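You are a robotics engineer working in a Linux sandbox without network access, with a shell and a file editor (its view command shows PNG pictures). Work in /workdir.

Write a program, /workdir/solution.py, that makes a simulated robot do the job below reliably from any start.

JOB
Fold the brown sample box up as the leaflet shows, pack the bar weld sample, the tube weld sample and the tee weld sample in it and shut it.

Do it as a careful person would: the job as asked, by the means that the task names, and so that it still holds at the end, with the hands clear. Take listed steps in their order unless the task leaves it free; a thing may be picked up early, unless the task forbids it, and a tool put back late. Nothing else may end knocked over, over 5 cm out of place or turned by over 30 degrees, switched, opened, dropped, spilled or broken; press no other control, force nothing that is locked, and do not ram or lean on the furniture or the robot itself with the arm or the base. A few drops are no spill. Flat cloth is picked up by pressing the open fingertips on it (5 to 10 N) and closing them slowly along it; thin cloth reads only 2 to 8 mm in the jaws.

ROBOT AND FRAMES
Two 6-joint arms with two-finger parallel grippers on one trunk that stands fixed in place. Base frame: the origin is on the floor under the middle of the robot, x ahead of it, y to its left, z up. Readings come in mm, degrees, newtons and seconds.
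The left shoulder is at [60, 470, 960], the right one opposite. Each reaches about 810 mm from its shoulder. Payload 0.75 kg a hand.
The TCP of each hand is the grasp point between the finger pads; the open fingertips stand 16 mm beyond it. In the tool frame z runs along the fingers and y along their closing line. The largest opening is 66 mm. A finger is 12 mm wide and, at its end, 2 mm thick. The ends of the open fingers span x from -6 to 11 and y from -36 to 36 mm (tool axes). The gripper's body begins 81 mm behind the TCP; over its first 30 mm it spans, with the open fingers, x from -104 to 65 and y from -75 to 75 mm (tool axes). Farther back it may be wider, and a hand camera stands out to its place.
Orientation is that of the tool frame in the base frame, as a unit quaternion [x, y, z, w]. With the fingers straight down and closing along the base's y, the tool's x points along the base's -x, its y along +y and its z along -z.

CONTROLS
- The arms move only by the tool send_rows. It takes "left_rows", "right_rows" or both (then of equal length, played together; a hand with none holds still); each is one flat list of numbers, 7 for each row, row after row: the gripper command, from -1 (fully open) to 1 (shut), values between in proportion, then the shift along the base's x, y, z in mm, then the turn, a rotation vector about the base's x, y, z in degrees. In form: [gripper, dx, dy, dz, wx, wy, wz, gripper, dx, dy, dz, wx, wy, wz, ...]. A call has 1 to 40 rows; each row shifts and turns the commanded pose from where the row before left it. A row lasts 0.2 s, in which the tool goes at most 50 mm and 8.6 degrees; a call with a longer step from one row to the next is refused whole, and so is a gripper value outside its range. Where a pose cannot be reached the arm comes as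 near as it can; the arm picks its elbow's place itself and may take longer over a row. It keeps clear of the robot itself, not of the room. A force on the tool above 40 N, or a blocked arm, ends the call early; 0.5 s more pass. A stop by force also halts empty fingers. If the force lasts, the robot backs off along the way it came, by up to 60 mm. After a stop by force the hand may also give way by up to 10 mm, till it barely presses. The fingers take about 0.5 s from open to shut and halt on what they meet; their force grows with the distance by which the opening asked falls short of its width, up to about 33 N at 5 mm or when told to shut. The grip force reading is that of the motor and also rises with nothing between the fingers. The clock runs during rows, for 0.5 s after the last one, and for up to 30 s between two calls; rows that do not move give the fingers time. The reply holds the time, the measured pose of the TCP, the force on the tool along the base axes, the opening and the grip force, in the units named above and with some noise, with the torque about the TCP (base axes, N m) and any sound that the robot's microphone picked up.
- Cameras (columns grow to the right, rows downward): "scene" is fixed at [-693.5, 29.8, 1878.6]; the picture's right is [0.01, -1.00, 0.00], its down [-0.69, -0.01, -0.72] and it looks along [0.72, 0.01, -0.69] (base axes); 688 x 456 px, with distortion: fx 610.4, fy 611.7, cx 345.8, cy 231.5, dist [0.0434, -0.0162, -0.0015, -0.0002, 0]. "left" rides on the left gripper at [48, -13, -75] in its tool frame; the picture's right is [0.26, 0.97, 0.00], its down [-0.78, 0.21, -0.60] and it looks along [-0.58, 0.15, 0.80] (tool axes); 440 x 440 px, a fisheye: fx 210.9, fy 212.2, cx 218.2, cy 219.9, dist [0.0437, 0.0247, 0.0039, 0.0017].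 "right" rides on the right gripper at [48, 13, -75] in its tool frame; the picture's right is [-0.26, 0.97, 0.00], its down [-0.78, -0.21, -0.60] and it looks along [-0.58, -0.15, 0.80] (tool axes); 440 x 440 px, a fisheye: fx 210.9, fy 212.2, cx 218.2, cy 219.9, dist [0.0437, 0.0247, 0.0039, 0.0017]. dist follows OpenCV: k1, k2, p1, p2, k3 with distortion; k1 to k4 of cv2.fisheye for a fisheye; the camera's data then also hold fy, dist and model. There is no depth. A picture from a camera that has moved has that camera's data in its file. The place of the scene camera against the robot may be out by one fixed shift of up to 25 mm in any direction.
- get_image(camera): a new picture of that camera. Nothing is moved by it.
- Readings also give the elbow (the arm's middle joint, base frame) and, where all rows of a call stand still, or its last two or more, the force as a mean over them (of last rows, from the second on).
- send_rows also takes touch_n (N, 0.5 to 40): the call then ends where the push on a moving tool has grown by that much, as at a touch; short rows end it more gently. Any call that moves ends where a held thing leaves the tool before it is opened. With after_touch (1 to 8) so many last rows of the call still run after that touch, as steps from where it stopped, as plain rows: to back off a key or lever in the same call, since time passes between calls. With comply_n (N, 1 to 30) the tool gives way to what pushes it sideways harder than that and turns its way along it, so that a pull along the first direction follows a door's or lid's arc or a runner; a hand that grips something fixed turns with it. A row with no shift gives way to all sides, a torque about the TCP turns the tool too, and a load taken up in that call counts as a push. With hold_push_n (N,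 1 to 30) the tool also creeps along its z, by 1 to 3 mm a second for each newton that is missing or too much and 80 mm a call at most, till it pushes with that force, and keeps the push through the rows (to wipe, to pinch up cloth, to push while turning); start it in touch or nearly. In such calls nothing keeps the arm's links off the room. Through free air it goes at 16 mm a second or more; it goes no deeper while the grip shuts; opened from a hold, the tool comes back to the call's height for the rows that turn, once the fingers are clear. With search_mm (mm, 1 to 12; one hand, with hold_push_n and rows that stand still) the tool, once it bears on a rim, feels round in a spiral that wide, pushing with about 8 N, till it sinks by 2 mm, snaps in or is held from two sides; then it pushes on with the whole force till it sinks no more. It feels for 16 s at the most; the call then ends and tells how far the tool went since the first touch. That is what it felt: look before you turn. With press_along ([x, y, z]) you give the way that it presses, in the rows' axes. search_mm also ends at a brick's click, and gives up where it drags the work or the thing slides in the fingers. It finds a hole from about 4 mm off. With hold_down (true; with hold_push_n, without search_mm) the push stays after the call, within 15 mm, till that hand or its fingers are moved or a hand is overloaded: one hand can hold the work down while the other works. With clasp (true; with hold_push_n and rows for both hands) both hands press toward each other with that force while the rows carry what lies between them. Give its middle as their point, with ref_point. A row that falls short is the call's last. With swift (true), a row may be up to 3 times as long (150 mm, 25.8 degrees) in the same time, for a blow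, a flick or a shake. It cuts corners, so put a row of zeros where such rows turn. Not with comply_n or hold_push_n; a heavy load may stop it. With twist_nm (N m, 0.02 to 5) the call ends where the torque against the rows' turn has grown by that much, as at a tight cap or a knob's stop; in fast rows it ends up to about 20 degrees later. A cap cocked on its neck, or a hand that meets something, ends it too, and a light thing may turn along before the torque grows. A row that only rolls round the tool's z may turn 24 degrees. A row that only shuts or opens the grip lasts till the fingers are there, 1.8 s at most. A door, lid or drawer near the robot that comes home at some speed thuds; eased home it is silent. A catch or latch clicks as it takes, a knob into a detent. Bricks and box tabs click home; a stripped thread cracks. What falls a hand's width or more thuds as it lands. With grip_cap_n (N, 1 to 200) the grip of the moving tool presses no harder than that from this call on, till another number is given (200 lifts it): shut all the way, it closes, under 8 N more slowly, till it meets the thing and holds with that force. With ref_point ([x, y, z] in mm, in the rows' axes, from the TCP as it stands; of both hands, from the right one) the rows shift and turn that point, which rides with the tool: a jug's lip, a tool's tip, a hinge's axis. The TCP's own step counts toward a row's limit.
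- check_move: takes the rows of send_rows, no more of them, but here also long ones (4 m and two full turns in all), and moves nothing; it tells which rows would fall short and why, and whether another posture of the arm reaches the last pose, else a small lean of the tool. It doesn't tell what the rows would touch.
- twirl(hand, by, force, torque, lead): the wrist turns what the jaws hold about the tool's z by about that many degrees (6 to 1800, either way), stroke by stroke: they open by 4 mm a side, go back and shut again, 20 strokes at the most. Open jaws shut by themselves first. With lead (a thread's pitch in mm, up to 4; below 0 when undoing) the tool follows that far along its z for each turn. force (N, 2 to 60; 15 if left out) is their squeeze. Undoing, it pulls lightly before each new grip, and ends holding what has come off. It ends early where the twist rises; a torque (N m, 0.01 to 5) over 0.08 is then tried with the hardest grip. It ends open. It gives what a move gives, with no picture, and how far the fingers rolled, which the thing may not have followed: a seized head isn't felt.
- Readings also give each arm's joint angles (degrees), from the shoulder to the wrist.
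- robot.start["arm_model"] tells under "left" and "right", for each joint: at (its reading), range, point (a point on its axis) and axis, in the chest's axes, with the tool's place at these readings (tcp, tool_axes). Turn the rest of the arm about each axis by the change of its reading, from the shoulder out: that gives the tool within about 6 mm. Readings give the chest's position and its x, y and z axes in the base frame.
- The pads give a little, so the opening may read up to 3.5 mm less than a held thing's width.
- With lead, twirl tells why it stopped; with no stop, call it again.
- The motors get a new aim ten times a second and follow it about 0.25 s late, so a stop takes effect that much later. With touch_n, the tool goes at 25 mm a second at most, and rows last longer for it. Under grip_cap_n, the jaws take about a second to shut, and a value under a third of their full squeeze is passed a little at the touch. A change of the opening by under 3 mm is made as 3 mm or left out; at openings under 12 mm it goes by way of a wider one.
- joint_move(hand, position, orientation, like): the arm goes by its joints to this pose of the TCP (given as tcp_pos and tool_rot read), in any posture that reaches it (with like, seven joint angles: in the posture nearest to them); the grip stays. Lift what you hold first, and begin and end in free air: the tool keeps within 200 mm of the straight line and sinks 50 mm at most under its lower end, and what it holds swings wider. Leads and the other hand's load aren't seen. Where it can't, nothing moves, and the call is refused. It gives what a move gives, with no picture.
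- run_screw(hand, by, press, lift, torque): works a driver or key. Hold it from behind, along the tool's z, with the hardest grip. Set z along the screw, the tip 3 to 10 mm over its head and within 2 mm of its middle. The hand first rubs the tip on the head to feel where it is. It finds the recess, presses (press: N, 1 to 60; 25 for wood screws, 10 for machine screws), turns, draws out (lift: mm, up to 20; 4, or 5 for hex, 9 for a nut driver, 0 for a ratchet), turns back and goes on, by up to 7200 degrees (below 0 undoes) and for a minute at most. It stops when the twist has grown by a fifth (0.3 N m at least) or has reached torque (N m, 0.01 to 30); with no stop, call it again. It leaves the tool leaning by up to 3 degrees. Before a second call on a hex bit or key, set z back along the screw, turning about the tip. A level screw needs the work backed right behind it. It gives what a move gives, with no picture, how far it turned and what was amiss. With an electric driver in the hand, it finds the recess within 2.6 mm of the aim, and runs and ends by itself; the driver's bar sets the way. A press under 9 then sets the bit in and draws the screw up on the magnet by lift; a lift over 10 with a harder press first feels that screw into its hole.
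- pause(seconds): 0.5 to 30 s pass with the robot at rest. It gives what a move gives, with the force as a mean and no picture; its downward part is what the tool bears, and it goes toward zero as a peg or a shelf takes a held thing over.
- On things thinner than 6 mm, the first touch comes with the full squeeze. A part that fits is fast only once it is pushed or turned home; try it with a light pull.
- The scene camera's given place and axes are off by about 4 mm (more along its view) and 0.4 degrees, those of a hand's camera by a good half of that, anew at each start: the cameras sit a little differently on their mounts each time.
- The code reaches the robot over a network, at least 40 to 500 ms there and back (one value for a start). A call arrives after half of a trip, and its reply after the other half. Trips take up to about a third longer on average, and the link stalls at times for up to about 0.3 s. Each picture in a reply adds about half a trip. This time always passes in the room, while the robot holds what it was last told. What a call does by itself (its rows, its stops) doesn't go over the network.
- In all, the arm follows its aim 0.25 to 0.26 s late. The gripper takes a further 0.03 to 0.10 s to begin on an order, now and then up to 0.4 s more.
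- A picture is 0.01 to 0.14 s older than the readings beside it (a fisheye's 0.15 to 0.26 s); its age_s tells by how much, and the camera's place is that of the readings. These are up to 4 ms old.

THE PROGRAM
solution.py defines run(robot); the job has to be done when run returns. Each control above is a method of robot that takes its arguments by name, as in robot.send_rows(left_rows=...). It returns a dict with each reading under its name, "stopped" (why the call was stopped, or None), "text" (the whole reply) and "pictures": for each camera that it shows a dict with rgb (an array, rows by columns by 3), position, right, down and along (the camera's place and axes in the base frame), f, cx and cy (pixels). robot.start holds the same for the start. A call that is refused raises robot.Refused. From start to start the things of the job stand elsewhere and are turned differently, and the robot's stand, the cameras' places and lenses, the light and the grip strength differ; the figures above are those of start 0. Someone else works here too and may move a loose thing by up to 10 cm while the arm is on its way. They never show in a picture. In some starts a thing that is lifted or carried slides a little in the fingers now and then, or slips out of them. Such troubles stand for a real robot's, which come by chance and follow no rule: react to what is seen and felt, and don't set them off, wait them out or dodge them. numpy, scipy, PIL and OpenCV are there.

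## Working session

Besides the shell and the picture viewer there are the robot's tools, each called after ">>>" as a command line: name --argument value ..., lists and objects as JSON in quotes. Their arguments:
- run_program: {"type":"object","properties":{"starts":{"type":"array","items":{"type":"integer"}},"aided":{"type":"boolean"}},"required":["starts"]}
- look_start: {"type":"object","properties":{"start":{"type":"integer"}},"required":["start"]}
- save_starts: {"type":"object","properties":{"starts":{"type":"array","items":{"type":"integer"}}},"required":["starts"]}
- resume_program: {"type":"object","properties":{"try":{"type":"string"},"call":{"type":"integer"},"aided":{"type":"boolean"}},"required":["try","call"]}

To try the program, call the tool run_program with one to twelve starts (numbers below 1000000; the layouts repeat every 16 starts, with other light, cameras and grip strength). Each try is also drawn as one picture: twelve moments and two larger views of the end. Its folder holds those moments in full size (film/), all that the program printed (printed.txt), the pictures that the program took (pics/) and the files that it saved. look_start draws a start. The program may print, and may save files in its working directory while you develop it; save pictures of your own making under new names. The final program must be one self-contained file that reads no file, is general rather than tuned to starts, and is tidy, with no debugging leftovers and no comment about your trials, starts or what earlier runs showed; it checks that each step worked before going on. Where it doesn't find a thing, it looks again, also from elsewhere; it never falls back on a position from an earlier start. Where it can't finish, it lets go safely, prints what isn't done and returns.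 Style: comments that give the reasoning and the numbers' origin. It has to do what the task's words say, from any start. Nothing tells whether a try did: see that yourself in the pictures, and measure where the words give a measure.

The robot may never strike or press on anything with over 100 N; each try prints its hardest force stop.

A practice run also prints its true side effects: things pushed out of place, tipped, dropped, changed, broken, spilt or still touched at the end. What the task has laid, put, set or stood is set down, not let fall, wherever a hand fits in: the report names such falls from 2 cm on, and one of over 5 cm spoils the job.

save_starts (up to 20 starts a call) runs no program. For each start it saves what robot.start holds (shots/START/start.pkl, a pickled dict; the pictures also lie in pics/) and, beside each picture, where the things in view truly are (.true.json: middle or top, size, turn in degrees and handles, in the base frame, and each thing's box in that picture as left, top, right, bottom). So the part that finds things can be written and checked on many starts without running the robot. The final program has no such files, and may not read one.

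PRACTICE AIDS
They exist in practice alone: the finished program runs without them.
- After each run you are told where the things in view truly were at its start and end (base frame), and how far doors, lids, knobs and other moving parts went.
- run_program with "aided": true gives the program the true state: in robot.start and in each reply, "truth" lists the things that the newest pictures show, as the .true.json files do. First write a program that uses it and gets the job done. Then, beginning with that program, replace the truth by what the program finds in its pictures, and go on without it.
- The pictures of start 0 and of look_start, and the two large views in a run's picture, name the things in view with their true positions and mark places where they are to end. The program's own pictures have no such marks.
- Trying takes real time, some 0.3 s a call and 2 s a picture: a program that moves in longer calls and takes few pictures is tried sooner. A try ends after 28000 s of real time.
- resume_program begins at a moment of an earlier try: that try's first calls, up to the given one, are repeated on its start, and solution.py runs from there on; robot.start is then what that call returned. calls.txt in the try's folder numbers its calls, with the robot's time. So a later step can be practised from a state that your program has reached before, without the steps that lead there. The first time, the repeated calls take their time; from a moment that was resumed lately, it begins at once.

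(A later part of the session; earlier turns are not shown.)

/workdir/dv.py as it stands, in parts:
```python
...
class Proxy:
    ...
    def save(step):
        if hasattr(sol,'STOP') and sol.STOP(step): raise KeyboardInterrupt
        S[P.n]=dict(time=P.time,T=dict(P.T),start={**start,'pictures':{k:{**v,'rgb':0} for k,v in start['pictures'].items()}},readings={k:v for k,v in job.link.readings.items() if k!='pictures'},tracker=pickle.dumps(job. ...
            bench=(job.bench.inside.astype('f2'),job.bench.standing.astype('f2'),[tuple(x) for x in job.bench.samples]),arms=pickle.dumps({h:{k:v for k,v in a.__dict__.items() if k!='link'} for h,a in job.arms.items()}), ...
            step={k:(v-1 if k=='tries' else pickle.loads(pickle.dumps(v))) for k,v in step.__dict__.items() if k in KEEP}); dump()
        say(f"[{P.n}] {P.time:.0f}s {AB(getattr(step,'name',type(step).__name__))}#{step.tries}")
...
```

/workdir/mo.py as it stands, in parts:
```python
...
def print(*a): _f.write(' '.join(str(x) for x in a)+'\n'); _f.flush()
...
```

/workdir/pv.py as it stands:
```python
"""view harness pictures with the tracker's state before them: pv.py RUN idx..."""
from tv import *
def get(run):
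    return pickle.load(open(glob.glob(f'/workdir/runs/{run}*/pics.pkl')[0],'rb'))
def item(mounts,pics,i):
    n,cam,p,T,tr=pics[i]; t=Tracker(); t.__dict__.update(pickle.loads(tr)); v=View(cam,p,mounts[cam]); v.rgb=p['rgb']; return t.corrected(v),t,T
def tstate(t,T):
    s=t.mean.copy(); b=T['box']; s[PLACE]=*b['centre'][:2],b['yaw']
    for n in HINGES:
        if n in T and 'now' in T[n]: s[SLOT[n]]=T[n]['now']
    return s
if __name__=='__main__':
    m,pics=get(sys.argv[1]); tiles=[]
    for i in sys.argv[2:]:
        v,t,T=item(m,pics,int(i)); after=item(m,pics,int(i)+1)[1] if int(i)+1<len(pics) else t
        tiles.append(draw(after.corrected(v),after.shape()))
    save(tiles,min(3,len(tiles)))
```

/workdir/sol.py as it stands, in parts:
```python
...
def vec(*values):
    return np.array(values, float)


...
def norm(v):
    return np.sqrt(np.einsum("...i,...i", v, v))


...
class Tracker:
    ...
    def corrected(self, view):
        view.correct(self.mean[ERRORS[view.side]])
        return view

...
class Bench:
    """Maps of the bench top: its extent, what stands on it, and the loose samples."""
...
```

>>> run_program --starts '[4,13,9,14,1,0]' --aided true

```text
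start 4: the program ran to its end; ended at 1065 s after 445 calls; force stops 0; side effects: none; picture: runs/058_start4/film.png
truly, at the start (base frame, mm): brown sample box middle [380.0, 250.0, 741.0], turned 71.0 degrees; bar weld sample middle [409.0, -130.0, 748.0], turned 116.0 degrees; brown sample box inside top [378.0, 250.0, 743.0], turned 71.0 degrees; tube weld sample middle [552.0, -5.0, 750.0], turned -60.0 degrees; tee weld sample middle [602.0, -158.0, 750.0], turned -4.0 degrees; brown sample box left side middle [343.0, 140.0, 741.0], turned to 0.0 degrees (shut 90.0, open 0.0); brown sample box back wall middle [280.0, 284.0, 741.0], turned to -0.0 degrees (shut 90.0, open 0.0); brown sample box front wall middle [480.0, 215.0, 741.0], turned to -0.0 degrees (shut 90.0, open 0.0); brown sample box left back ear middle [243.0, 174.0, 741.0], turned to 0.0 degrees (shut 90.0, open 0.0); brown sample box left front ear middle [444.0, 106.0, 741.0], turned to -0.0 degrees (shut 90.0, open 0.0); brown sample box wall top middle [506.0, 207.0, 741.0], turned to -0.0 degrees (shut 90.0, open 0.0); brown sample box right side middle [417.0, 359.0, 741.0], turned to 0.0 degrees (shut 90.0, open 0.0); brown sample box inner wall middle [531.0, 198.0, 741.0], turned to 0.0 degrees (shut 90.0, open 0.0); brown sample box right back ear middle [318.0, 393.0, 741.0], turned to 0.0 degrees (shut 90.0, open 0.0); brown sample box right front ear middle [519.0, 324.0, 741.0], turned to -0.0 degrees (shut 90.0, open 0.0); brown sample box lid middle [185.0, 316.0, 741.0], turned to 0.0 degrees (shut 90.0, open 0.0)
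truly, at the end (base frame, mm): brown sample box middle [384.0, 115.0, 741.0], turned 1.0 degrees; bar weld sample middle [409.0, -130.0, 748.0], turned 116.0 degrees; brown sample box inside top [384.0, 117.0, 743.0], turned 1.0 degrees; tube weld sample middle [552.0, -5.0, 750.0], turned -60.0 degrees; tee weld sample middle [602.0, -158.0, 750.0], turned -4.0 degrees; brown sample box lid flap middle [378.0, 356.0, 878.0], turned to 66.5 degrees (shut 90.0, open 0.0); brown sample box right lid wing middle [468.0, 292.0, 831.0], turned to 84.7 degrees (shut 90.0, open 0.0); brown sample box lid middle [380.0, 298.0, 814.0], turned to -0.7 degrees (shut 90.0, open 0.0); brown sample box left lid wing middle [291.0, 288.0, 831.0], turned to 83.9 degrees (shut 90.0, open 0.0); brown sample box right back ear middle [447.0, 197.0, 766.0], turned to 85.1 degrees (shut 90.0, open 0.0); brown sample box back wall middle [381.0, 216.0, 756.0], turned to 36.2 degrees (shut 90.0, open 0.0); brown sample box left back ear middle [317.0, 194.0, 766.0], turned to 85.6 degrees (shut 90.0, open 0.0); brown sample box right side middle [475.0, 117.0, 766.0], turned to 89.3 degrees (shut 90.0, open 0.0); leaflet middle [743.0, 349.0, 873.0], turned -38.0 degrees; brown sample box left side middle [292.0, 113.0, 766.0], turned to 89.6 degrees (shut 90.0, open 0.0); brown sample box wall top middle [385.0, 37.0, 790.0], turned to 82.4 degrees (shut 90.0, open 0.0)
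truly, parts that move: brown sample box left side turns from 90 (shut) to 0 (open) degrees: 0 at the start, 0 to 145 on the way, 89.6 at the end; brown sample box back wall turns from 90 (shut) to 0 (open) degrees: -0 at the start, -2.6 to 86.3 on the way, 36.2 at the end; brown sample box front wall turns from 90 (shut) to 0 (open) degrees: -0 at the start, -2.6 to 90.6 on the way, 89.5 at the end; brown sample box left back ear turns from 90 (shut) to 0 (open) degrees: 0 at the start, -20.2 to 148.4 on the way, 85.6 at the end; brown sample box left front ear turns from 90 (shut) to 0 (open) degrees: -0 at the start, -19.8 to 147.9 on the way, 89.6 at the end; brown sample box wall top turns from 90 (shut) to 0 (open) degrees: -0 at the start, -0.2 to 82.9 on the way, 82.4 at the end; brown sample box right side turns from 90 (shut) to 0 (open) degrees: 0 at the start, 0 to 145 on the way, 89.3 at the end; brown sample box inner wall turns from 90 (shut) to 0 (open) degrees: 0 at the start, 0 to 140 on the way, 96.7 at the end

start 13: the program ran to its end; ended at 931 s after 462 calls; force stops 0; side effects: none; picture: runs/058_start13/film.png
truly, at the start (base frame, mm): brown sample box middle [397.0, -6.0, 741.0], turned -5.0 degrees; bar weld sample middle [304.0, -328.0, 748.0], turned 88.0 degrees; brown sample box inside top [397.0, -5.0, 743.0], turned -5.0 degrees; tube weld sample middle [341.0, -233.0, 750.0], turned 131.0 degrees; tee weld sample middle [527.0, -316.0, 750.0], turned -174.0 degrees; brown sample box left side middle [282.0, 4.0, 741.0], turned to 0.0 degrees (shut 90.0, open 0.0); brown sample box left back ear middle [291.0, 108.0, 741.0], turned to 0.0 degrees (shut 90.0, open 0.0); brown sample box left front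 ear middle [273.0, -104.0, 741.0], turned to -0.0 degrees (shut 90.0, open 0.0); brown sample box back wall middle [406.0, 99.0, 741.0], turned to -0.0 degrees (shut 90.0, open 0.0); brown sample box front wall middle [388.0, -112.0, 741.0], turned to -0.0 degrees (shut 90.0, open 0.0); brown sample box wall top middle [386.0, -139.0, 741.0], turned to -0.0 degrees (shut 90.0, open 0.0); brown sample box inner wall middle [384.0, -166.0, 741.0], turned to 0.0 degrees (shut 90.0, open 0.0); brown sample box left lid wing middle [310.0, 211.0, 741.0], turned to 0.0 degrees (shut 90.0, open 0.0); brown sample box right side middle [512.0, -16.0, 741.0], turned to 0.0 degrees (shut 90.0, open 0.0); brown sample box lid middle [414.0, 199.0, 741.0], turned to 0.0 degrees (shut 90.0, open 0.0); brown sample box right back ear middle [521.0, 89.0, 741.0], turned to 0.0 degrees (shut 90.0, open 0.0)
truly, at the end (base frame, mm): brown sample box middle [415.0, 110.0, 741.0], turned -12.0 degrees; bar weld sample middle [304.0, -328.0, 748.0], turned 88.0 degrees; brown sample box inside top [415.0, 111.0, 743.0], turned -12.0 degrees; tube weld sample middle [341.0, -233.0, 750.0], turned 131.0 degrees; tee weld sample middle [527.0, -316.0, 750.0], turned -174.0 degrees; brown sample box lid flap middle [463.0, 343.0, 881.0], turned to 65.7 degrees (shut 90.0, open 0.0); brown sample box right lid wing middle [537.0, 261.0, 833.0], turned to 84.4 degrees (shut 90.0, open 0.0); brown sample box lid middle [452.0, 287.0, 816.0], turned to -0.7 degrees (shut 90.0, open 0.0); brown sample box left lid wing middle [363.0, 297.0, 833.0], turned to 84.5 degrees (shut 90.0, open 0.0); brown sample box right back ear middle [495.0, 175.0, 766.0], turned to 85.3 degrees (shut 90.0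, open 0.0); brown sample box back wall middle [435.0, 208.0, 756.0], turned to 37.2 degrees (shut 90.0, open 0.0); brown sample box left back ear middle [368.0, 202.0, 766.0], turned to 85.3 degrees (shut 90.0, open 0.0); brown sample box right side middle [505.0, 91.0, 766.0], turned to 89.1 degrees (shut 90.0, open 0.0); brown sample box left side middle [325.0, 128.0, 766.0], turned to 89.6 degrees (shut 90.0, open 0.0); brown sample box wall top middle [399.0, 33.0, 790.0], turned to 87.8 degrees (shut 90.0, open 0.0); brown sample box inner wall middle [400.0, 36.0, 766.0], turned to 91.3 degrees (shut 90.0, open 0.0)
truly, parts that move: brown sample box left side turns from 90 (shut) to 0 (open) degrees: 0 at the start, 0 to 146.5 on the way, 89.6 at the end; brown sample box left back ear turns from 90 (shut) to 0 (open) degrees: 0 at the start, -23.6 to 148.4 on the way, 85.3 at the end; brown sample box left front ear turns from 90 (shut) to 0 (open) degrees: -0 at the start, -23.3 to 148 on the way, 89.6 at the end; brown sample box back wall turns from 90 (shut) to 0 (open) degrees: -0 at the start, -1.7 to 88.9 on the way, 37.2 at the end; brown sample box front wall turns from 90 (shut) to 0 (open) degrees: -0 at the start, -2.1 to 90.6 on the way, 89.4 at the end; brown sample box wall top turns from 90 (shut) to 0 (open) degrees: -0 at the start, -0.3 to 89.5 on the way, 87.8 at the end; brown sample box inner wall turns from 90 (shut) to 0 (open) degrees: 0 at the start, 0 to 148.7 on the way, 91.3 at the end; brown sample box left lid wing turns from 90 (shut) to 0 (open) degrees: 0 at the start, 0 to 148.2 on the way, 84.5 at the end
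To fold up the right wing: the jaws did not get the right wing; looking again.

start 9: the program ran to its end; ended at 1070 s after 470 calls; force stops 0; side effects: none; picture: runs/058_start9/film.png
truly, at the start (base frame, mm): brown sample box middle [430.0, 42.0, 741.0], turned 2.0 degrees; bar weld sample middle [401.0, -226.0, 748.0], turned -79.0 degrees; brown sample box inside top [430.0, 43.0, 743.0], turned 2.0 degrees; tube weld sample middle [325.0, -355.0, 750.0], turned 122.0 degrees; tee weld sample middle [524.0, -385.0, 750.0], turned 137.0 degrees; brown sample box left side middle [314.0, 37.0, 741.0], turned to 0.0 degrees (shut 90.0, open 0.0); brown sample box left front ear middle [318.0, -70.0, 741.0], turned to -0.0 degrees (shut 90.0, open 0.0); brown sample box left back ear middle [311.0, 142.0, 741.0], turned to 0.0 degrees (shut 90.0, open 0.0); brown sample box front wall middle [434.0, -64.0, 741.0], turned to -0.0 degrees (shut 90.0, open 0.0); brown sample box wall top middle [435.0, -92.0, 741.0], turned to -0.0 degrees (shut 90.0, open 0.0); brown sample box back wall middle [426.0, 147.0, 741.0], turned to -0.0 degrees (shut 90.0, open 0.0); brown sample box inner wall middle [436.0, -118.0, 741.0], turned to 0.0 degrees (shut 90.0, open 0.0); brown sample box left lid wing middle [317.0, 247.0, 741.0], turned to 0.0 degrees (shut 90.0, open 0.0); brown sample box right side middle [545.0, 46.0, 741.0], turned to 0.0 degrees (shut 90.0, open 0.0); brown sample box right front ear middle [549.0, -62.0, 741.0], turned to -0.0 degrees (shut 90.0, open 0.0); brown sample box lid middle [422.0, 248.0, 741.0], turned to 0.0 degrees (shut 90.0, open 0.0)
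truly, at the end (base frame, mm): brown sample box middle [437.0, 104.0, 741.0], turned -26.0 degrees; bar weld sample middle [401.0, -226.0, 748.0], turned -79.0 degrees; brown sample box inside top [438.0, 105.0, 743.0], turned -26.0 degrees; tube weld sample middle [325.0, -355.0, 750.0], turned 122.0 degrees; tee weld sample middle [524.0, -385.0, 750.0], turned 137.0 degrees; brown sample box lid flap middle [542.0, 319.0, 881.0], turned to 63.1 degrees (shut 90.0, open 0.0); brown sample box lid middle [517.0, 267.0, 816.0], turned to -0.7 degrees (shut 90.0, open 0.0); brown sample box left lid wing middle [433.0, 298.0, 833.0], turned to 83.1 degrees (shut 90.0, open 0.0); brown sample box right lid wing middle [593.0, 220.0, 833.0], turned to 85.0 degrees (shut 90.0, open 0.0); brown sample box back wall middle [481.0, 194.0, 756.0], turned to 37.2 degrees (shut 90.0, open 0.0); brown sample box left back ear middle [414.0, 204.0, 765.0], turned to 85.9 degrees (shut 90.0, open 0.0); brown sample box right back ear middle [531.0, 147.0, 766.0], turned to 84.7 degrees (shut 90.0, open 0.0); brown sample box left side middle [355.0, 144.0, 766.0], turned to 90.0 degrees (shut 90.0, open 0.0); brown sample box right side middle [519.0, 63.0, 766.0], turned to 89.1 degrees (shut 90.0, open 0.0); brown sample box wall top middle [402.0, 33.0, 790.0], turned to 81.1 degrees (shut 90.0, open 0.0); brown sample box inner wall middle [404.0, 37.0, 767.0], turned to 98.0 degrees (shut 90.0, open 0.0)
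truly, parts that move: brown sample box left side turns from 90 (shut) to 0 (open) degrees: 0 at the start, 0 to 147.2 on the way, 90 at the end; brown sample box left front ear turns from 90 (shut) to 0 (open) degrees: -0 at the start, -25.4 to 148.4 on the way, 89.6 at the end; brown sample box left back ear turns from 90 (shut) to 0 (open) degrees: 0 at the start, -25.8 to 148.3 on the way, 85.9 at the end; brown sample box front wall turns from 90 (shut) to 0 (open) degrees: -0 at the start, -1.9 to 90.6 on the way, 89.5 at the end; brown sample box wall top turns from 90 (shut) to 0 (open) degrees: -0 at the start, -0.5 to 82.2 on the way, 81.1 at the end; brown sample box back wall turns from 90 (shut) to 0 (open) degrees: -0 at the start, -1.6 to 89.2 on the way, 37.2 at the end; brown sample box inner wall turns from 90 (shut) to 0 (open) degrees: 0 at the start, 0 to 150.4 on the way, 98 at the end; brown sample box left lid wing turns from 90 (shut) to 0 (open) degrees: 0 at the start, 0 to 145 on the way, 83.1 at the end

start 14: the program ran to its end; ended at 983 s after 452 calls; force stops 0; side effects: none; picture: runs/058_start14/film.png
truly, at the start (base frame, mm): brown sample box middle [424.0, 208.0, 741.0], turned 27.0 degrees; bar weld sample middle [385.0, -89.0, 748.0], turned 5.0 degrees; brown sample box inside top [423.0, 209.0, 743.0], turned 27.0 degrees; tube weld sample middle [510.0, -32.0, 750.0], turned 75.0 degrees; tee weld sample middle [646.0, 136.0, 750.0], turned 55.0 degrees; brown sample box left front ear middle [370.0, 59.0, 741.0], turned to -0.0 degrees (shut 90.0, open 0.0); brown sample box back wall middle [375.0, 302.0, 741.0], turned to -0.0 degrees (shut 90.0, open 0.0); brown sample box left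 back ear middle [273.0, 248.0, 741.0], turned to 0.0 degrees (shut 90.0, open 0.0); brown sample box left side middle [321.0, 155.0, 741.0], turned to 0.0 degrees (shut 90.0, open 0.0); brown sample box inner wall middle [497.0, 66.0, 741.0], turned to 0.0 degrees (shut 90.0, open 0.0); brown sample box wall top middle [485.0, 90.0, 741.0], turned to -0.0 degrees (shut 90.0, open 0.0); brown sample box front wall middle [472.0, 114.0, 741.0], turned to -0.0 degrees (shut 90.0, open 0.0); brown sample box lid middle [329.0, 391.0, 741.0], turned to 0.0 degrees (shut 90.0, open 0.0); brown sample box left lid wing middle [234.0, 345.0, 741.0], turned to 0.0 degrees (shut 90.0, open 0.0); brown sample box right back ear middle [478.0, 354.0, 741.0], turned to 0.0 degrees (shut 90.0, open 0.0); brown sample box right side middle [526.0, 261.0, 741.0], turned to 0.0 degrees (shut 90.0, open 0.0)
truly, at the end (base frame, mm): brown sample box middle [415.0, 259.0, 741.0], turned 174.0 degrees; bar weld sample middle [385.0, -89.0, 748.0], turned 5.0 degrees; brown sample box inside top [415.0, 258.0, 743.0], turned 174.0 degrees; tube weld sample middle [490.0, -104.0, 750.0], turned 85.0 degrees; tee weld sample middle [651.0, 138.0, 750.0], turned 57.0 degrees; brown sample box lid flap middle [390.0, 19.0, 878.0], turned to 65.6 degrees (shut 90.0, open 0.0); brown sample box right lid wing middle [308.0, 95.0, 831.0], turned to 84.4 degrees (shut 90.0, open 0.0); brown sample box lid middle [396.0, 77.0, 814.0], turned to -0.7 degrees (shut 90.0, open 0.0); brown sample box left lid wing middle [485.0, 76.0, 831.0], turned to 85.1 degrees (shut 90.0, open 0.0); brown sample box right back ear middle [342.0, 186.0, 766.0], turned to 85.3 degrees (shut 90.0, open 0.0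); brown sample box back wall middle [404.0, 159.0, 756.0], turned to 36.1 degrees (shut 90.0, open 0.0); brown sample box left back ear middle [471.0, 173.0, 766.0], turned to 85.8 degrees (shut 90.0, open 0.0); brown sample box right side middle [324.0, 269.0, 766.0], turned to 89.8 degrees (shut 90.0, open 0.0); brown sample box left side middle [506.0, 250.0, 766.0], turned to 88.8 degrees (shut 90.0, open 0.0); brown sample box wall top middle [423.0, 337.0, 790.0], turned to 81.7 degrees (shut 90.0, open 0.0); brown sample box inner wall middle [423.0, 334.0, 767.0], turned to 97.3 degrees (shut 90.0, open 0.0)
truly, parts that move: brown sample box left front ear turns from 90 (shut) to 0 (open) degrees: -0 at the start, -26.3 to 147.9 on the way, 89.6 at the end; brown sample box back wall turns from 90 (shut) to 0 (open) degrees: -0 at the start, -3.3 to 88 on the way, 36.1 at the end; brown sample box left back ear turns from 90 (shut) to 0 (open) degrees: 0 at the start, -26.7 to 149 on the way, 85.8 at the end; brown sample box left side turns from 90 (shut) to 0 (open) degrees: 0 at the start, 0 to 147.6 on the way, 88.8 at the end; brown sample box inner wall turns from 90 (shut) to 0 (open) degrees: 0 at the start, 0 to 150.5 on the way, 97.3 at the end; brown sample box wall top turns from 90 (shut) to 0 (open) degrees: -0 at the start, -0.4 to 82.6 on the way, 81.7 at the end; brown sample box front wall turns from 90 (shut) to 0 (open) degrees: -0 at the start, -1.3 to 90.6 on the way, 89.5 at the end; brown sample box lid turns from 90 (shut) to 0 (open) degrees: 0 at the start, -0.7 to 0.3 on the way, -0.7 at the end

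start 1: the program ran to its end; ended at 988 s after 493 calls; force stops 0; side effects: wj sample tee on the floor; picture: runs/058_start1/film.png
truly, at the start (base frame, mm): brown sample box middle [388.0, 59.0, 741.0], turned 1.0 degrees; bar weld sample middle [589.0, -182.0, 748.0], turned -49.0 degrees; brown sample box inside top [388.0, 60.0, 743.0], turned 1.0 degrees; tube weld sample middle [497.0, -300.0, 750.0], turned -108.0 degrees; tee weld sample middle [334.0, -276.0, 750.0], turned -48.0 degrees; brown sample box left side middle [272.0, 57.0, 741.0], turned to 0.0 degrees (shut 90.0, open 0.0); brown sample box left front ear middle [274.0, -51.0, 741.0], turned to -0.0 degrees (shut 90.0, open 0.0); brown sample box front wall middle [390.0, -47.0, 741.0], turned to -0.0 degrees (shut 90.0, open 0.0); brown sample box wall top middle [390.0, -75.0, 741.0], turned to -0.0 degrees (shut 90.0, open 0.0); brown sample box inner wall middle [390.0, -101.0, 741.0], turned to 0.0 degrees (shut 90.0, open 0.0); brown sample box left back ear middle [271.0, 162.0, 741.0], turned to 0.0 degrees (shut 90.0, open 0.0); brown sample box back wall middle [386.0, 164.0, 741.0], turned to -0.0 degrees (shut 90.0, open 0.0); brown sample box right side middle [504.0, 60.0, 741.0], turned to 0.0 degrees (shut 90.0, open 0.0); brown sample box right front ear middle [505.0, -47.0, 741.0], turned to -0.0 degrees (shut 90.0, open 0.0); brown sample box left lid wing middle [279.0, 266.0, 741.0], turned to 0.0 degrees (shut 90.0, open 0.0); brown sample box right back ear middle [502.0, 166.0, 741.0], turned to 0.0 degrees (shut 90.0, open 0.0)
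truly, at the end (base frame, mm): brown sample box middle [412.0, 17.0, 741.0], turned -132.0 degrees; bar weld sample middle [611.0, -279.0, 748.0], turned 15.0 degrees; brown sample box inside top [414.0, 16.0, 743.0], turned -132.0 degrees; tube weld sample middle [496.0, -355.0, 750.0], turned -133.0 degrees; brown sample box right lid wing middle [481.0, -164.0, 834.0], turned to 84.4 degrees (shut 90.0, open 0.0); brown sample box lid flap middle [589.0, -141.0, 883.0], turned to 65.4 degrees (shut 90.0, open 0.0); brown sample box lid middle [547.0, -103.0, 817.0], turned to -0.4 degrees (shut 90.0, open 0.0); brown sample box right back ear middle [429.0, -85.0, 766.0], turned to 85.0 degrees (shut 90.0, open 0.0); brown sample box left lid wing middle [599.0, -33.0, 834.0], turned to 88.0 degrees (shut 90.0, open 0.0); brown sample box back wall middle [487.0, -50.0, 756.0], turned to 37.7 degrees (shut 90.0, open 0.0); brown sample box right side middle [351.0, -51.0, 766.0], turned to 89.4 degrees (shut 90.0, open 0.0); brown sample box left back ear middle [516.0, 12.0, 766.0], turned to 85.1 degrees (shut 90.0, open 0.0); brown sample box wall top middle [354.0, 70.0, 790.0], turned to 90.0 degrees (shut 90.0, open 0.0); brown sample box left side middle [474.0, 86.0, 766.0], turned to 89.4 degrees (shut 90.0, open 0.0); brown sample box inner wall middle [357.0, 67.0, 766.0], turned to 89.1 degrees (shut 90.0, open 0.0); brown sample box front wall middle [352.0, 72.0, 766.0], turned to 89.4 degrees (shut 90.0, open 0.0)
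truly, parts that move: brown sample box left side turns from 90 (shut) to 0 (open) degrees: 0 at the start, 0 to 147.2 on the way, 89.4 at the end; brown sample box left front ear turns from 90 (shut) to 0 (open) degrees: -0 at the start, -25 to 148.6 on the way, 89.6 at the end; brown sample box front wall turns from 90 (shut) to 0 (open) degrees: -0 at the start, -0.3 to 90.7 on the way, 89.4 at the end; brown sample box wall top turns from 90 (shut) to 0 (open) degrees: -0 at the start, -1 to 92 on the way, 90 at the end; brown sample box inner wall turns from 90 (shut) to 0 (open) degrees: 0 at the start, 0 to 151.9 on the way, 89.1 at the end; brown sample box left back ear turns from 90 (shut) to 0 (open) degrees: 0 at the start, -25.3 to 148.2 on the way, 85.1 at the end; brown sample box back wall turns from 90 (shut) to 0 (open) degrees: -0 at the start, -2.7 to 89.9 on the way, 37.7 at the end; brown sample box right side turns from 90 (shut) to 0 (open) degrees: 0 at the start, 0 to 146.7 on the way, 89.4 at the end
To fold up the left wing: the jaws did not get the left wing; looking again.

start 0: the program ran to its end; ended at 176 s after 81 calls; force stops 0; side effects: none; picture: runs/058_start0/film.png
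truly, at the start (base frame, mm): brown sample box middle [283.0, 299.0, 741.0], turned -118.0 degrees; bar weld sample middle [558.0, 15.0, 748.0], turned 141.0 degrees; brown sample box inside top [284.0, 298.0, 743.0], turned -118.0 degrees; tube weld sample middle [570.0, -138.0, 750.0], turned -153.0 degrees; tee weld sample middle [372.0, 21.0, 750.0], turned -37.0 degrees; brown sample box back wall middle [376.0, 250.0, 741.0], turned to -0.0 degrees (shut 90.0, open 0.0); brown sample box right back ear middle [322.0, 148.0, 741.0], turned to 0.0 degrees (shut 90.0, open 0.0); brown sample box lid middle [465.0, 202.0, 741.0], turned to 0.0 degrees (shut 90.0, open 0.0); brown sample box right lid wing middle [418.0, 108.0, 741.0], turned to 0.0 degrees (shut 90.0, open 0.0); brown sample box right side middle [229.0, 197.0, 741.0], turned to 0.0 degrees (shut 90.0, open 0.0); brown sample box left back ear middle [430.0, 352.0, 741.0], turned to 0.0 degrees (shut 90.0, open 0.0); brown sample box left lid wing middle [517.0, 294.0, 741.0], turned to 0.0 degrees (shut 90.0, open 0.0); brown sample box left side middle [337.0, 401.0, 741.0], turned to 0.0 degrees (shut 90.0, open 0.0); brown sample box lid flap middle [550.0, 157.0, 741.0], turned to 0.0 degrees (shut 90.0, open 0.0); brown sample box front wall middle [189.0, 349.0, 741.0], turned to -0.0 degrees (shut 90.0, open 0.0); brown sample box wall top middle [165.0, 362.0, 741.0], turned to -0.0 degrees (shut 90.0, open 0.0)
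truly, at the end (base frame, mm): brown sample box middle [280.0, 291.0, 741.0], turned -116.0 degrees; bar weld sample middle [558.0, 15.0, 748.0], turned 141.0 degrees; brown sample box inside top [282.0, 291.0, 743.0], turned -116.0 degrees; tube weld sample middle [570.0, -138.0, 750.0], turned -153.0 degrees; tee weld sample middle [372.0, 21.0, 750.0], turned -37.0 degrees; brown sample box left front ear middle [234.0, 441.0, 750.0], turned to 0.0 degrees (shut 90.0, open 0.0); brown sample box left side middle [330.0, 394.0, 750.0], turned to 21.7 degrees (shut 90.0, open 0.0); brown sample box left back ear middle [425.0, 347.0, 750.0], turned to 0.0 degrees (shut 90.0, open 0.0); brown sample box front wall middle [185.0, 338.0, 742.0], turned to 0.0 degrees (shut 90.0, open 0.0); brown sample box wall top middle [161.0, 350.0, 742.0], turned to -0.0 degrees (shut 90.0, open 0.0); brown sample box inner wall middle [137.0, 362.0, 742.0], turned to -0.0 degrees (shut 90.0, open 0.0); leaflet middle [623.0, 422.0, 873.0], turned -36.0 degrees; brown sample box back wall middle [375.0, 245.0, 742.0], turned to 0.0 degrees (shut 90.0, open 0.0)
truly, parts that move: brown sample box back wall turns from 90 (shut) to 0 (open) degrees: -0 at the start, -0 to 0.1 on the way, 0 at the end; brown sample box right back ear turns from 90 (shut) to 0 (open) degrees: 0 at the start, 0 to 0.1 on the way, 0.1 at the end; brown sample box lid turns from 90 (shut) to 0 (open) degrees: 0 at the start, 0 to 0 on the way, -0 at the end; brown sample box right lid wing turns from 90 (shut) to 0 (open) degrees: 0 at the start, 0 to 0 on the way, 0 at the end; brown sample box right side turns from 90 (shut) to 0 (open) degrees: 0 at the start, 0 to 0 on the way, 0 at the end; brown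 sample box left back ear turns from 90 (shut) to 0 (open) degrees: 0 at the start, 0 to 0.1 on the way, 0 at the end; brown sample box left lid wing turns from 90 (shut) to 0 (open) degrees: 0 at the start, 0 to 0 on the way, 0 at the end; brown sample box left side turns from 90 (shut) to 0 (open) degrees: 0 at the start, 0 to 32.8 on the way, 21.7 at the end
To fold up the left side: the box could not be brought within reach; looking again.
To fold up the left side: the box could not be brought within reach; looking again.
To fold up the left side: the box could not be brought within reach; looking again.
To fold up the left side: the box could not be brought within reach; looking again.
To fold up the left side: the box could not be brought within reach; looking again.
To fold up the left side: the box could not be brought within reach; looking again.
To fold up the left side: the box could not be brought within reach; looking again.
To fold up the left side: the box could not be brought within reach; looking again.
To fold up the left side: the box could not be brought within reach; looking again.
Stopped: it did not work in 10 tries. Not done: fold up the left side; fold up the right side; turn in the left back ear; turn in the right back ear; turn in the left front ear; turn in the right front ear; fold up the inner wall; fold up the front wall; roll the inner wall over and latch it; fold up the left wing; fold up the right wing; fold up the flap; fold up the back wall; pack the three weld samples; shut the lid.
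```

```bash
cd /workdir; ./s 058
```

```text
== 058_start0
survey 35 @283,299,-118 e-2,-3,1 ls=0(-0) h742.3 [35]ls >22 [48]ls !48 the box could not be brought within reach. >22 [52]ls !52 the box could not be brought within reach. >22 [54]ls !54 the box could not be brought within reach. >22 [58]ls !58 the box could not be brought within reach. >22 [62]ls !62 the box could not be brought within reach. >22 [64]ls !64 the box could not be brought within reach. >22 [68]ls !68 the box could not be brought within reach. >22 [72]ls !72 the box could not be brought within reach. >22 [74]ls !74 the box could not be brought within reach. >22 !78 Stopped: it did not work in 10 tries.  end 81 176s cpu7 bw=0 rbe=0 lid=-0 rw=0 rs=0 lbe=0 lw=0 ls=22 flap=0 fw=0 wt=-0 lfe=0 iw=-0 rfe=0
== 058_start1
survey 36 @388,59,1 e4,0,0 ls=0(-0) h738.4 [36]ls m >0 >23 [61]ls m m m >23 >85 [105]rs m thud, thud >0 >25 [129]rs >85 [144]lbe >86 [163]rbe m >-8 >84 [193]lfe >86 [211]rfe >86 [230]iw >23 [246]iw >85 [261]fw >24 [277]Latch m >fw=24 wt=1 iw=89 click, click >fw=89 wt=91 iw=89(+6) [325]lw >10(+7) [341]lw m >10 !365 the jaws did not get the left wing. >12 [370]lw >33(-5) [383]lw m >33(-5) >88 [405]rw m >1 >25 [428]rw >84 [442]flap >25 [457]flap >66 [471]BendBack m >bw=0 >bw=38 [493]Pack          ~~~~~~~^^   File "/workdir/sol.py", line 2109, in run     self.finish_step(self.steps[0])     ~~~~~~~~~~~~~~~~^^^^^^^^^^^^^^^   File "/workdir/sol.py", line 2094, in finish_step     step.act()     ~~~~~~~~^^   File "/workdir/dv.py", line 45, in w     r=f(self,*a,**k)   File "/workdir/sol.py", line 1776, in act     job.arrange(self.need(sample), park=False)     ~~~~~~~~~~~^^^^^^^^^^^^^^^^^^^^^^^^^^^^^^^   File "/workdir/dv.py", line 46, in w     if after: after(self,r,*a)               ~~~~~^^^^^^^^^^^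   File "/workdir/dv.py", line 76, in <lambda>     wrapm(Job,'arrange',after=lambda s,r,need,*a:print('#  hands',[(h.arm.side[0],f0(h.way.origin),int(h.way.flip[0])) for h in r],f'{s.margins(need).max():.0f}',file=TR,flush=True))                                                                                      ^^^^^^^^^^^^ AttributeError: 'Berth' object has no attribute 'origin'  end 493 988s cpu36 ls=89 lfe=90 fw=89 wt=90 iw=89 lbe=85 bw=38 rs=89 rfe=90 lw=88 rbe=85 lid=-0 flap=65 rw=84
== 058_start13
survey 38 @397,-6,-5 e-0,-3,-0 ls=0(-0) h741.1 [38]ls m >0 >19 [62]ls >85 lfe=-8(+16) [75]rs m >lfe=-8(+16) 0 >lfe=-8(+16) 25 [98]rs >lfe=-8(+16) 84 [112]lbe m >-8 lfe=-8(+15) >86 lfe=-8(+15) [141]rbe >lfe=-8(+14) 86 [158]lfe m >-8(+14) >86 [186]rfe m >-5 >80 [217]iw >16 [233]iw >84 [247]fw >24 [263]Latch m >fw=24 wt=7(-7) iw=87(+6) click, click >fw=89 wt=88(+12) iw=91 [310]lw >26 [325]lw m >26 >85 [348]rw >10(+12) [363]rw m >10(+8) !381 the jaws did not get the right wing. >10 [386]rw >31 [399]rw >84 [413]flap >25 [426]flap >66 [440]BendBack m >bw=-0 >bw=37 [462]Pack          ~~~~~~~^^   File "/workdir/sol.py", line 2109, in run     self.finish_step(self.steps[0])     ~~~~~~~~~~~~~~~~^^^^^^^^^^^^^^^   File "/workdir/sol.py", line 2094, in finish_step     step.act()     ~~~~~~~~^^   File "/workdir/dv.py", line 45, in w     r=f(self,*a,**k)   File "/workdir/sol.py", line 1776, in act     job.arrange(self.need(sample), park=False)     ~~~~~~~~~~~^^^^^^^^^^^^^^^^^^^^^^^^^^^^^^^   File "/workdir/dv.py", line 46, in w     if after: after(self,r,*a)               ~~~~~^^^^^^^^^^^   File "/workdir/dv.py", line 76, in <lambda>     wrapm(Job,'arrange',after=lambda s,r,need,*a:print('#  hands',[(h.arm.side[0],f0(h.way.origin),int(h.way.flip[0])) for h in r],f'{s.margins(need).max():.0f}',file=TR,flush=True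))                                                                                      ^^^^^^^^^^^^ AttributeError: 'Berth' object has no attribute 'origin'  end 462 930s cpu31 ls=90 lbe=85 lfe=90 bw=37 fw=89 wt=88 iw=91 lw=84 rs=89 lid=-1 rbe=85 rw=84 flap=66 rfe=90
== 058_start14
survey 36 @424,208,27 e3,-2,0 ls=0(-0) h740.4 [36]ls >25 [49]ls m >25 >lfe=-10(+17) 86 [75]rs >lfe=-10(+17) 17 [90]rs m >lfe=-10(+17) 17 >lfe=-10(+17) 85 [116]lbe >lfe=-10(+15) 87 [136]rbe m >lfe=-10(+14) -7 >lfe=-10(+14) 86 [166]lfe >86 [186]rfe m >-7 >86 [218]iw >22 [236]iw >84 [251]fw >21 [268]Latch m >iw=89 wt=4 fw=21 click, click >iw=97(-9) wt=82(+19) fw=90 [312]lw m >0 >2 [337]lw >27 [352]lw >85 [366]rw >25 [380]rw >84 [393]flap m >0 >25 [418]flap >66 [430]BendBack m >bw=-0 >bw=36 [452]Pack          ~~~~~~~^^   File "/workdir/sol.py", line 2109, in run     self.finish_step(self.steps[0])     ~~~~~~~~~~~~~~~~^^^^^^^^^^^^^^^   File "/workdir/sol.py", line 2094, in finish_step     step.act()     ~~~~~~~~^^   File "/workdir/dv.py", line 45, in w     r=f(self,*a,**k)   File "/workdir/sol.py", line 1776, in act     job.arrange(self.need(sample), park=False)     ~~~~~~~~~~~^^^^^^^^^^^^^^^^^^^^^^^^^^^^^^^   File "/workdir/dv.py", line 46, in w     if after: after(self,r,*a)               ~~~~~^^^^^^^^^^^   File "/workdir/dv.py", line 76, in <lambda>     wrapm(Job,'arrange',after=lambda s,r,need,*a:print('#  hands',[(h.arm.side[0],f0(h.way.origin),int(h.way.flip[0])) for h in r],f'{s.margins(need).max():.0f}',file=TR,flush=True))                                                                                      ^^^^^^^^^^^^ AttributeError: 'Berth' object has no attribute 'origin'  end 452 982s cpu21 lfe=90 bw=36 lbe=86 ls=89 iw=97 wt=82 fw=90 lid=-1 lw=85 rbe=85 rs=90 rfe=90 rw=84 flap=66
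== 058_start4
survey 35 @380,250,71 e4,1,1 ls=0(-0) h739.3 [35]ls >5 [50]ls >27 [63]ls >85 [77]rs >22 [91]rs m >22 >85 [116]lbe m >-7 >86 [145]rbe m >-7 >86 [175]lfe >86 [195]rfe >86 [212]iw >10(+10) [228]iw m >10(+8) >79(+9) [253]fw >20 wt=12(-12) [267]Latch m >fw=20 wt=12(-12) iw=82(+10) click, click >fw=89(-7) wt=83(+11) iw=96 [313]lw m >0 >6(+5) [338]lw >28 [353]lw >84 [368]rw >26 [382]rw >85 [395]flap m >0 >25 [418]flap >67 [432]BendBack >bw=36 [445]Pack          ~~~~~~~^^   File "/workdir/sol.py", line 2109, in run     self.finish_step(self.steps[0])     ~~~~~~~~~~~~~~~~^^^^^^^^^^^^^^^   File "/workdir/sol.py", line 2094, in finish_step     step.act()     ~~~~~~~~^^   File "/workdir/dv.py", line 45, in w     r=f(self,*a,**k)   File "/workdir/sol.py", line 1776, in act     job.arrange(self.need(sample), park=False)     ~~~~~~~~~~~^^^^^^^^^^^^^^^^^^^^^^^^^^^^^^^   File "/workdir/dv.py", line 46, in w     if after: after(self,r,*a)               ~~~~~^^^^^^^^^^^   File "/workdir/dv.py", line 76, in <lambda>     wrapm(Job,'arrange',after=lambda s,r,need,*a:print('#  hands',[(h.arm.side[0],f0(h.way.origin),int(h.way.flip[0])) for h in r],f'{s.margins(need).max():.0f}',file=TR,flush=True))                                                                                      ^^^^^^^^^^^^ AttributeError: 'Berth' object has no attribute 'origin'  end 445 1064s cpu22 ls=90 bw=36 fw=90 lbe=86 lfe=90 wt=82 rs=89 iw=97 rbe=85 rfe=90 lid=-1 lw=84 rw=85 flap=66
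== 058_start9
survey 36 @430,42,2 e-4,-1,-0 ls=0(-0) h740.8 [36]ls m >0 >20 [60]ls >86 lfe=-10(+17) [74]rs m >lfe=-10(+17) 0 >lfe=-10(+17) 15 [98]rs >lfe=-10(+17) 36 [113]rs >lfe=-10(+15) 84 [128]lbe >lfe=-10(+14) 86 [148]rbe >lfe=-9(+16) 85 [168]lfe m >-9(+18) >86 [200]rfe m >-3 >84 [232]iw >24(-5) [250]iw >85 [265]fw >22 [279]Latch m >fw=22 wt=2 iw=88 click, click >fw=90 wt=82(+15) iw=97(-6) [324]lw m >0 >26 [349]lw >83 [364]rw >8 [379]rw >27 [394]rw m >27 >85 [418]flap >26 [433]flap >63 [447]BendBack m >bw=-0 >bw=37 [470]Pack          ~~~~~~~^^   File "/workdir/sol.py", line 2109, in run     self.finish_step(self.steps[0])     ~~~~~~~~~~~~~~~~^^^^^^^^^^^^^^^   File "/workdir/sol.py", line 2094, in finish_step     step.act()     ~~~~~~~~^^   File "/workdir/dv.py", line 45, in w     r=f(self,*a,**k)   File "/workdir/sol.py", line 1776, in act     job.arrange(self.need(sample), park=False)     ~~~~~~~~~~~^^^^^^^^^^^^^^^^^^^^^^^^^^^^^^^   File "/workdir/dv.py", line 46, in w     if after: after(self,r,*a)               ~~~~~^^^^^^^^^^^   File "/workdir/dv.py", line 76, in <lambda>     wrapm(Job,'arrange',after=lambda s,r,need,*a:print('#  hands',[(h.arm.side[0],f0(h.way.origin),int(h.way.flip[0])) for h in r],f'{s.margins(need).max():.0f}',file=TR,flush=True))                                                                                      ^^^^^^^^^^^^ AttributeError: 'Berth' object has no attribute 'origin'  end 470 1069s cpu29 ls=90 lfe=90 lbe=86 fw=90 wt=81 bw=37 iw=98 lw=83 rs=89 rfe=90 lid=-1 rbe=85 flap=63 rw=85
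```

```bash
cd /workdir; sed -i "s/for h in r\],f'{s.margins/for h in r if hasattr(h.way,'origin')],f'{s.margins/" dv.py; grep -h survey runs/058_start{1,14,0}/out.txt | cut -c80-; ./o 058_start1 | awk '/\[36\]/,/\[129\]/' | cut -c1-110; ./o 058_start1 trace | grep "tee=\|bar=\|tub=" | cut -c1-170 | head -12; ./o 058_start14 trace | grep "tee=\|bar=\|tub=" | cut -c1-170 | head
```

```text
0.0,-2.3,-1.6,-1.8 ['507,-296,72,82,22', '600,-175,129,71,22', '341,-274,130,69,36', '250,39,90,70,12', '246,210,94,77,13'] ['bar589,-182,-49', 'tub497,-300,-108', 'tee334,-276,-48']
0.2,0.3,-1.3,-1.2,3.1 ['649,141,56,69,28', '392,-87,-175,70,28'] ['bar385,-89,5', 'tub510,-32,75', 'tee646,136,55']
,0.0,-0.1,0.4,-2.0,-1.7 ['864,266,-168,117,31', '373,27,143,71,35', '578,-126,-151,85,23', '564,21,141,69,26'] ['bar558,15,141', 'tub570,-138,-153', 'tee372,21,-37']
[36] 74s ls#1
  move l 392,59,1 > 452,209,1
  look 45 @447,188,3 e3,2,-0 ls=0(-1)
  look 61 @456,187,3 e4,1,-0 ls=23(+0)
[61] 126s ls#2
  move l 460,188,3 > 475,-157,3
  look 70 @480,-119,3 e4,1,-0 ls=23(+0)
  move r 484,-118,3 > 469,-133,3
  look 82 @465,-131,5 e5,1,0 ls=23(-0)
  move r 470,-130,5 > 470,-145,5
  look 91 @462,-141,7 e4,1,0 ls=23(-0)
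  look 105 @464,-141,8 e1,0,-1 ls=85(+4)
[105] 210s rs#1
  move r 465,-140,7 > 375,-35,-45
  110 heard: thud, thud
  look 114 @372,-35,-45 e1,3,-0 rs=0(-1)
  look 129 @369,-28,-46 e1,2,-0 rs=25(-3)
[129] 256s rs#2
[36] 76s ls#1
  look 49 @428,209,27 e3,-2,-0 ls=25(+0)
[49] 105s ls#2
  move l 432,209,27 > 447,134,27
  look 60 @444,144,27 e3,-1,0 ls=25(+0)
  look 75 @442,146,27 e2,-2,-0 lfe=-10(+17) ls=86(+1)
[75] 157s rs#1
  look 90 @436,143,28 e3,-1,-0 lfe=-10(+17) rs=17(+1)
[90] 186s rs#2
  move l 439,144,28 > 379,114,88
  look 101 @381,116,87 e-0,-3,-0 lfe=-10(+17) rs=17(+0)
  look 116 @382,111,86 e0,-3,-0 lfe=-10(+17) rs=85(+1)
[116] 241s lbe#1
  look 136 @383,111,86 e-1,-3,-0 lfe=-10(+15) lbe=87(-1)
[136] 284s rbe#1
  move l 386,110,86 > 371,155,11
  look 146 @366,156,11 e3,1,0 lfe=-10(+14) rbe=-7(-1)
  look 166 @366,155,11 e3,-1,0 lfe=-10(+14) rbe=86(+0)
[166] 354s lfe#1
  look 186 @365,153,10 e3,-1,-0 lfe=86(-0)
[186] 398s rfe#1
  move l 368,153,10 > 338,288,10
  look 198 @333,287,10 e4,1,-0 rfe=-7(-0)
  look 218 @333,281,9 e3,-1,0 rfe=86(-1)
[218] 472s iw#1
  look 236 @333,284,8 e2,-1,0 iw=22(-3)
[236] 507s iw#2
  look 251 @330,284,9 e3,-1,-0 iw=84(+4)
[251] 541s fw#1
  look 268 @328,293,8 e3,-2,-0 fw=21(+3)
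[268] 574s Latch#1
  move l 332,292,8 > 332,262,8
  look 279 @327,264,7 e3,-1,0 iw=89(+3) wt=4(-4) fw=21(+2)
  306 heard: click, click
  look 312 @319,263,9 e3,-1,0 iw=97(-9) wt=82(+19) fw=90(-3) rfe=90(-8)
[312] 662s lw#1
  move l 322,262,9 > 517,142,77
  look 324 @514,143,77 e0,-1,-0 lw=0(-0)
  look 337 @516,143,76 e0,-2,0 lw=2(-1)
[337] 717s lw#2
  look 352 @515,140,76 e0,-2,-1 lw=27(-1)
[352] 748s lw#3
  look 366 @514,140,76 e1,-3,-1 lw=85(-1)
[366] 783s rw#1
  look 380 @516,136,77 e-0,-2,-0 rw=25(+0)
[380] 812s rw#2
  look 393 @515,134,76 e1,-1,0 rw=84(-0)
[393] 846s flap#1
  move l 516,135,76 > 441,105,24
  look 404 @441,102,24 e2,1,0 flap=0(-0)
  look 418 @445,99,25 e2,-1,-0 flap=25(-2)
[418] 900s flap#2
  look 430 @442,97,24 e1,-0,0 flap=66(+1)
[430] 929s BendBack#1
  move l 444,97,24 > 414,262,174
  look 440 @412,261,174 e-2,1,0 bw=-0(+0)
  look 452 @415,259,174 e-3,1,-0 bw=36(-1)
[452] 982s Pack#1
         ~~~~~~~^^
  File "/workdir/sol.py", line 2109, in run
    self.finish_step(self.steps[0])
    ~~~~~~~~~~~~~~~~^^^^^^^^^^^^^^^
  File "/workdir/sol.py", line 2094, in finish_step
    step.act()
    ~~~~~~~~^^
  File "/workdir/dv.py", line 45, in w
    r=f(self,*a,**k)
  File "/workdir/sol.py", line 1776, in act
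    job.arrange(self.need(sample), park=False)
    ~~~~~~~~~~~^^^^^^^^^^^^^^^^^^^^^^^^^^^^^^^
  File "/workdir/dv.py", line 46, in w
    if after: after(self,r,*a)
              ~~~~~^^^^^^^^^^^
  File "/workdir/dv.py", line 76, in <lambda>
    wrapm(Job,'arrange',after=lambda s,r,need,*a:print('#  hands',[(h.arm.side[0],f0(h.way.origin),int(h.way.f
                                                                                     ^^^^^^^^^^^^
AttributeError: 'Berth' object has no attribute 'origin'

end 452 982s cpu21 lfe=90 bw=36 lbe=86 ls=89 iw=97 wt=82 fw=90 lid=-1 lw=85 rbe=85 rs=90 rfe=90 rw=84 flap=66
1 regain_command:239 @=388,59,1 bar=589,-182,748,-49 tub=497,-300,750,-108 tee=334,-276,750,-48
66 drag:1254 l e5,5,-0 F-9,17,16 g66.1 @=480,-119,3 bar=611,-263,748,3 tub=500,-338,750,-126
67 drag:1257 l e-1,-1,-2 F0,-1,-6 g66.1 bar=611,-264,748,3
78 drag:1254 r e-1,-1,0 F12,9,8 g66.1 @=466,-130,5 bar=610,-268,748,6 tub=497,-347,750,-128
87 drag:1254 r e-5,4,-0 F9,12,8 g66.1 @=462,-139,7 bar=611,-272,748,8 tub=497,-352,750,-132
88 drag:1257 r e-3,-1,-2 F10,7,-7 g66.1 @=462,-141,7 bar=611,-273,748,9 tub=497,-353,750,-133
96 overbend:1398 r e4,3,5 F-4,-2,10 g9.5 ls=26 @=462,-140,7 tub=497,-354,750,-133
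101 overbend:1406 r e1,-0,-1 F9,5,-4 g2.5 ls=89 lfe=-9 lbe=-9 tub=497,-355,750,-134
110 carry:1241 r e-1,-0,-1 F-8,-13,5 g1.7 heard: thud, thud @=372,-35,-45 bar=611,-279,748,15 tub=496,-355,750,-133 tee=533,-286,18,-154
111 let_go:1214 r e-1,-1,-2 F6,-16,3 g19.9 ls=85 tee=533,-274,8,-143
1 regain_command:239 @=397,-6,-5 bar=304,-328,748,88 tub=341,-233,750,131 tee=527,-316,750,-174
1 regain_command:239 @=424,208,27 bar=385,-89,748,5 tub=510,-32,750,75 tee=646,136,750,55
1 regain_command:239 @=424,208,27 bar=385,-89,748,5 tub=510,-32,750,75 tee=646,136,750,55
56 drag:1254 l e4,1,-0 F-4,14,18 g65.6 @=444,146,27 tub=519,-54,750,58 tee=647,136,750,56
57 drag:1257 l e-1,-2,-1 F4,-9,-7 g64.8 @=444,144,27 tub=519,-54,750,57
67 overbend:1399 l e-5,-3,0 F-1,-9,-2 g2.0 ls=57 tub=519,-55,750,57
82 pinch:1324 l e-1,1,0 F-0,8,22 g54.6 @=446,147,27 tee=649,138,750,56
142 carry:1241 l e3,2,-2 F-8,-14,-4 g1.9 lbe=86 @=366,156,11 tub=489,-105,750,85
172 hold_down:1219 r e1,1,0 F-17,-11,28 g0.0 @=366,156,11 tub=490,-104,750,85
435 carry:1241 l e0,-2,0 F-2,2,2 g1.9 @=413,260,174 tee=651,138,750,57
```

```bash
cd /workdir; cat > sv2.py <<'EOF'
"""survey sample detection on harness pictures: sv2.py RUN..."""
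from pv import *
import sol
for run in sys.argv[1:]:
    m,pics=get(run); t=item(m,pics,14)[1]; views=[t.corrected(item(m,pics,i)[0]) for i in range(14)]; T=item(m,pics,13)[2]
    tr={n[:3]:vec(*x['centre'][:2]) for n,x in T.items() if 'weld' in n}; G=sol.grey_blobs; log=[]
    def g(view,*a):
        r=G(view,*a); i=views.index(view)
        for b in r:
            n=min(tr,key=lambda k:norm(tr[k]-b.centre),default=None); ok=n and norm(tr[n]-b.centre)<25
            log.append(f"{i}:{n}{norm(tr[n]-b.centre):.0f}/{b.length:.0f}x{b.width:.0f}" if ok else f"{i}:?({b.centre[0]:.0f},{b.centre[1]:.0f}){b.length:.0f}x{b.width:.0f}")
        return r
    sol.grey_blobs=g; b=Bench(t,views); sol.grey_blobs=G
    print(run,' '.join(log),'=>',[f"{s.centre[0]:.0f},{s.centre[1]:.0f}" for s in b.samples])
EOF
python3 sv2.py 058_start1/ 058_start14 058_start0 2>&1 | cut -c1-900; sed -i 's/runs\/{run}\*\/pics.pkl/runs\/{run}*\/pics.pkl/' pv.py
```

```text
Traceback (most recent call last):
  File "/workdir/sv2.py", line 5, in <module>
    m,pics=get(run); t=item(m,pics,14)[1]; views=[t.corrected(item(m,pics,i)[0]) for i in range(14)]; T=item(m,pics,13)[2]
           ~~~^^^^^
  File "/workdir/pv.py", line 4, in get
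    return pickle.load(open(glob.glob(f'/workdir/runs/{run}*/pics.pkl')[0],'rb'))
                            ~~~~~~~~~~~~~~~~~~~~~~~~~~~~~~~~~~~~~~~~~~~^^^
IndexError: list index out of range
```

```bash
cd /workdir; sed -i "s#glob.glob(f'/workdir/runs/{run}\*/pics.pkl')\[0\]#(glob.glob(f'/workdir/runs/{run}/pics.pkl')+glob.glob(f'/workdir/runs/{run}*/pics.pkl'))[0]#" pv.py; python3 sv2.py 058_start1 058_start14 058_start0 058_start9 058_start4 058_start13 056_start11 2>&1 | cut -c1-700
```

```text
058_start1 1:?(896,478)89x30 3:tee9/68x34 3:bar10/69x25 4:tub11/82x22 4:bar13/71x22 5:tee7/69x36 6:?(250,14)77x12 9:?(250,39)70x12 13:?(246,210)77x13 => ['507,-296', '600,-175', '341,-274', '250,39', '246,210']
058_start14 0:bar7/67x25 0:tee5/69x31 1:tee6/69x28 3:bar7/70x28 => ['649,141', '392,-87']
058_start0 0:tee7/67x36 1:?(489,645)109x23 1:bar6/70x25 1:?(864,266)117x31 3:tee6/71x35 3:tub11/84x25 4:bar15/70x24 4:tub14/85x23 11:bar9/69x26 => ['864,266', '373,27', '578,-126', '564,21']
058_start9 0:bar3/71x27 3:tub6/84x23 3:bar4/71x27 4:tee7/68x35 5:tub5/82x22 5:tee8/69x33 => ['398,-224', '320,-352', '516,-385']
058_start4 1:tub9/85x23 3:bar5/69x28 3:tee16/62x35 4:tee9/64x32 5:bar18/71x26 => ['560,-1', '595,-152', '406,-113']
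058_start13 0:?(252,-10)82x15 0:tub2/83x22 3:bar1/69x28 3:tub1/83x23 4:tee5/67x37 5:bar3/72x29 5:tub5/86x23 6:?(251,-24)53x13 11:?(253,21)104x18 => ['523,-317', '301,-327', '339,-228']
056_start11 0:tub4/84x24 1:?(575,625)142x27 3:tub2/83x24 3:tee7/69x34 3:bar6/66x29 4:tee9/70x34 4:bar6/68x27 4:?(625,-460)72x17 10:tub8/85x22 10:tee6/51x35 => ['596,-103', '395,-94', '476,-146']
```

```bash
cd /workdir; python3 - <<'EOF'
from pv import *
tiles=[]
for run,i in (('058_start14',0),('058_start14',3),('058_start1',9)):
    m,pics=get(run); v=item(m,pics,i)[0]
    k=np.stack([v.kind>0,v.kind==0,v.kind<0],-1)*np.clip(v.grey*1.5,0,255)[...,None]
    tiles.append(np.vstack([v.rgb[:270],k[:270].astype(np.uint8)])); print(v.bench_grey)
save(tiles,3)
EOF
```

```text
120.9471206665039
92.96449661254883
132.18849182128906
```

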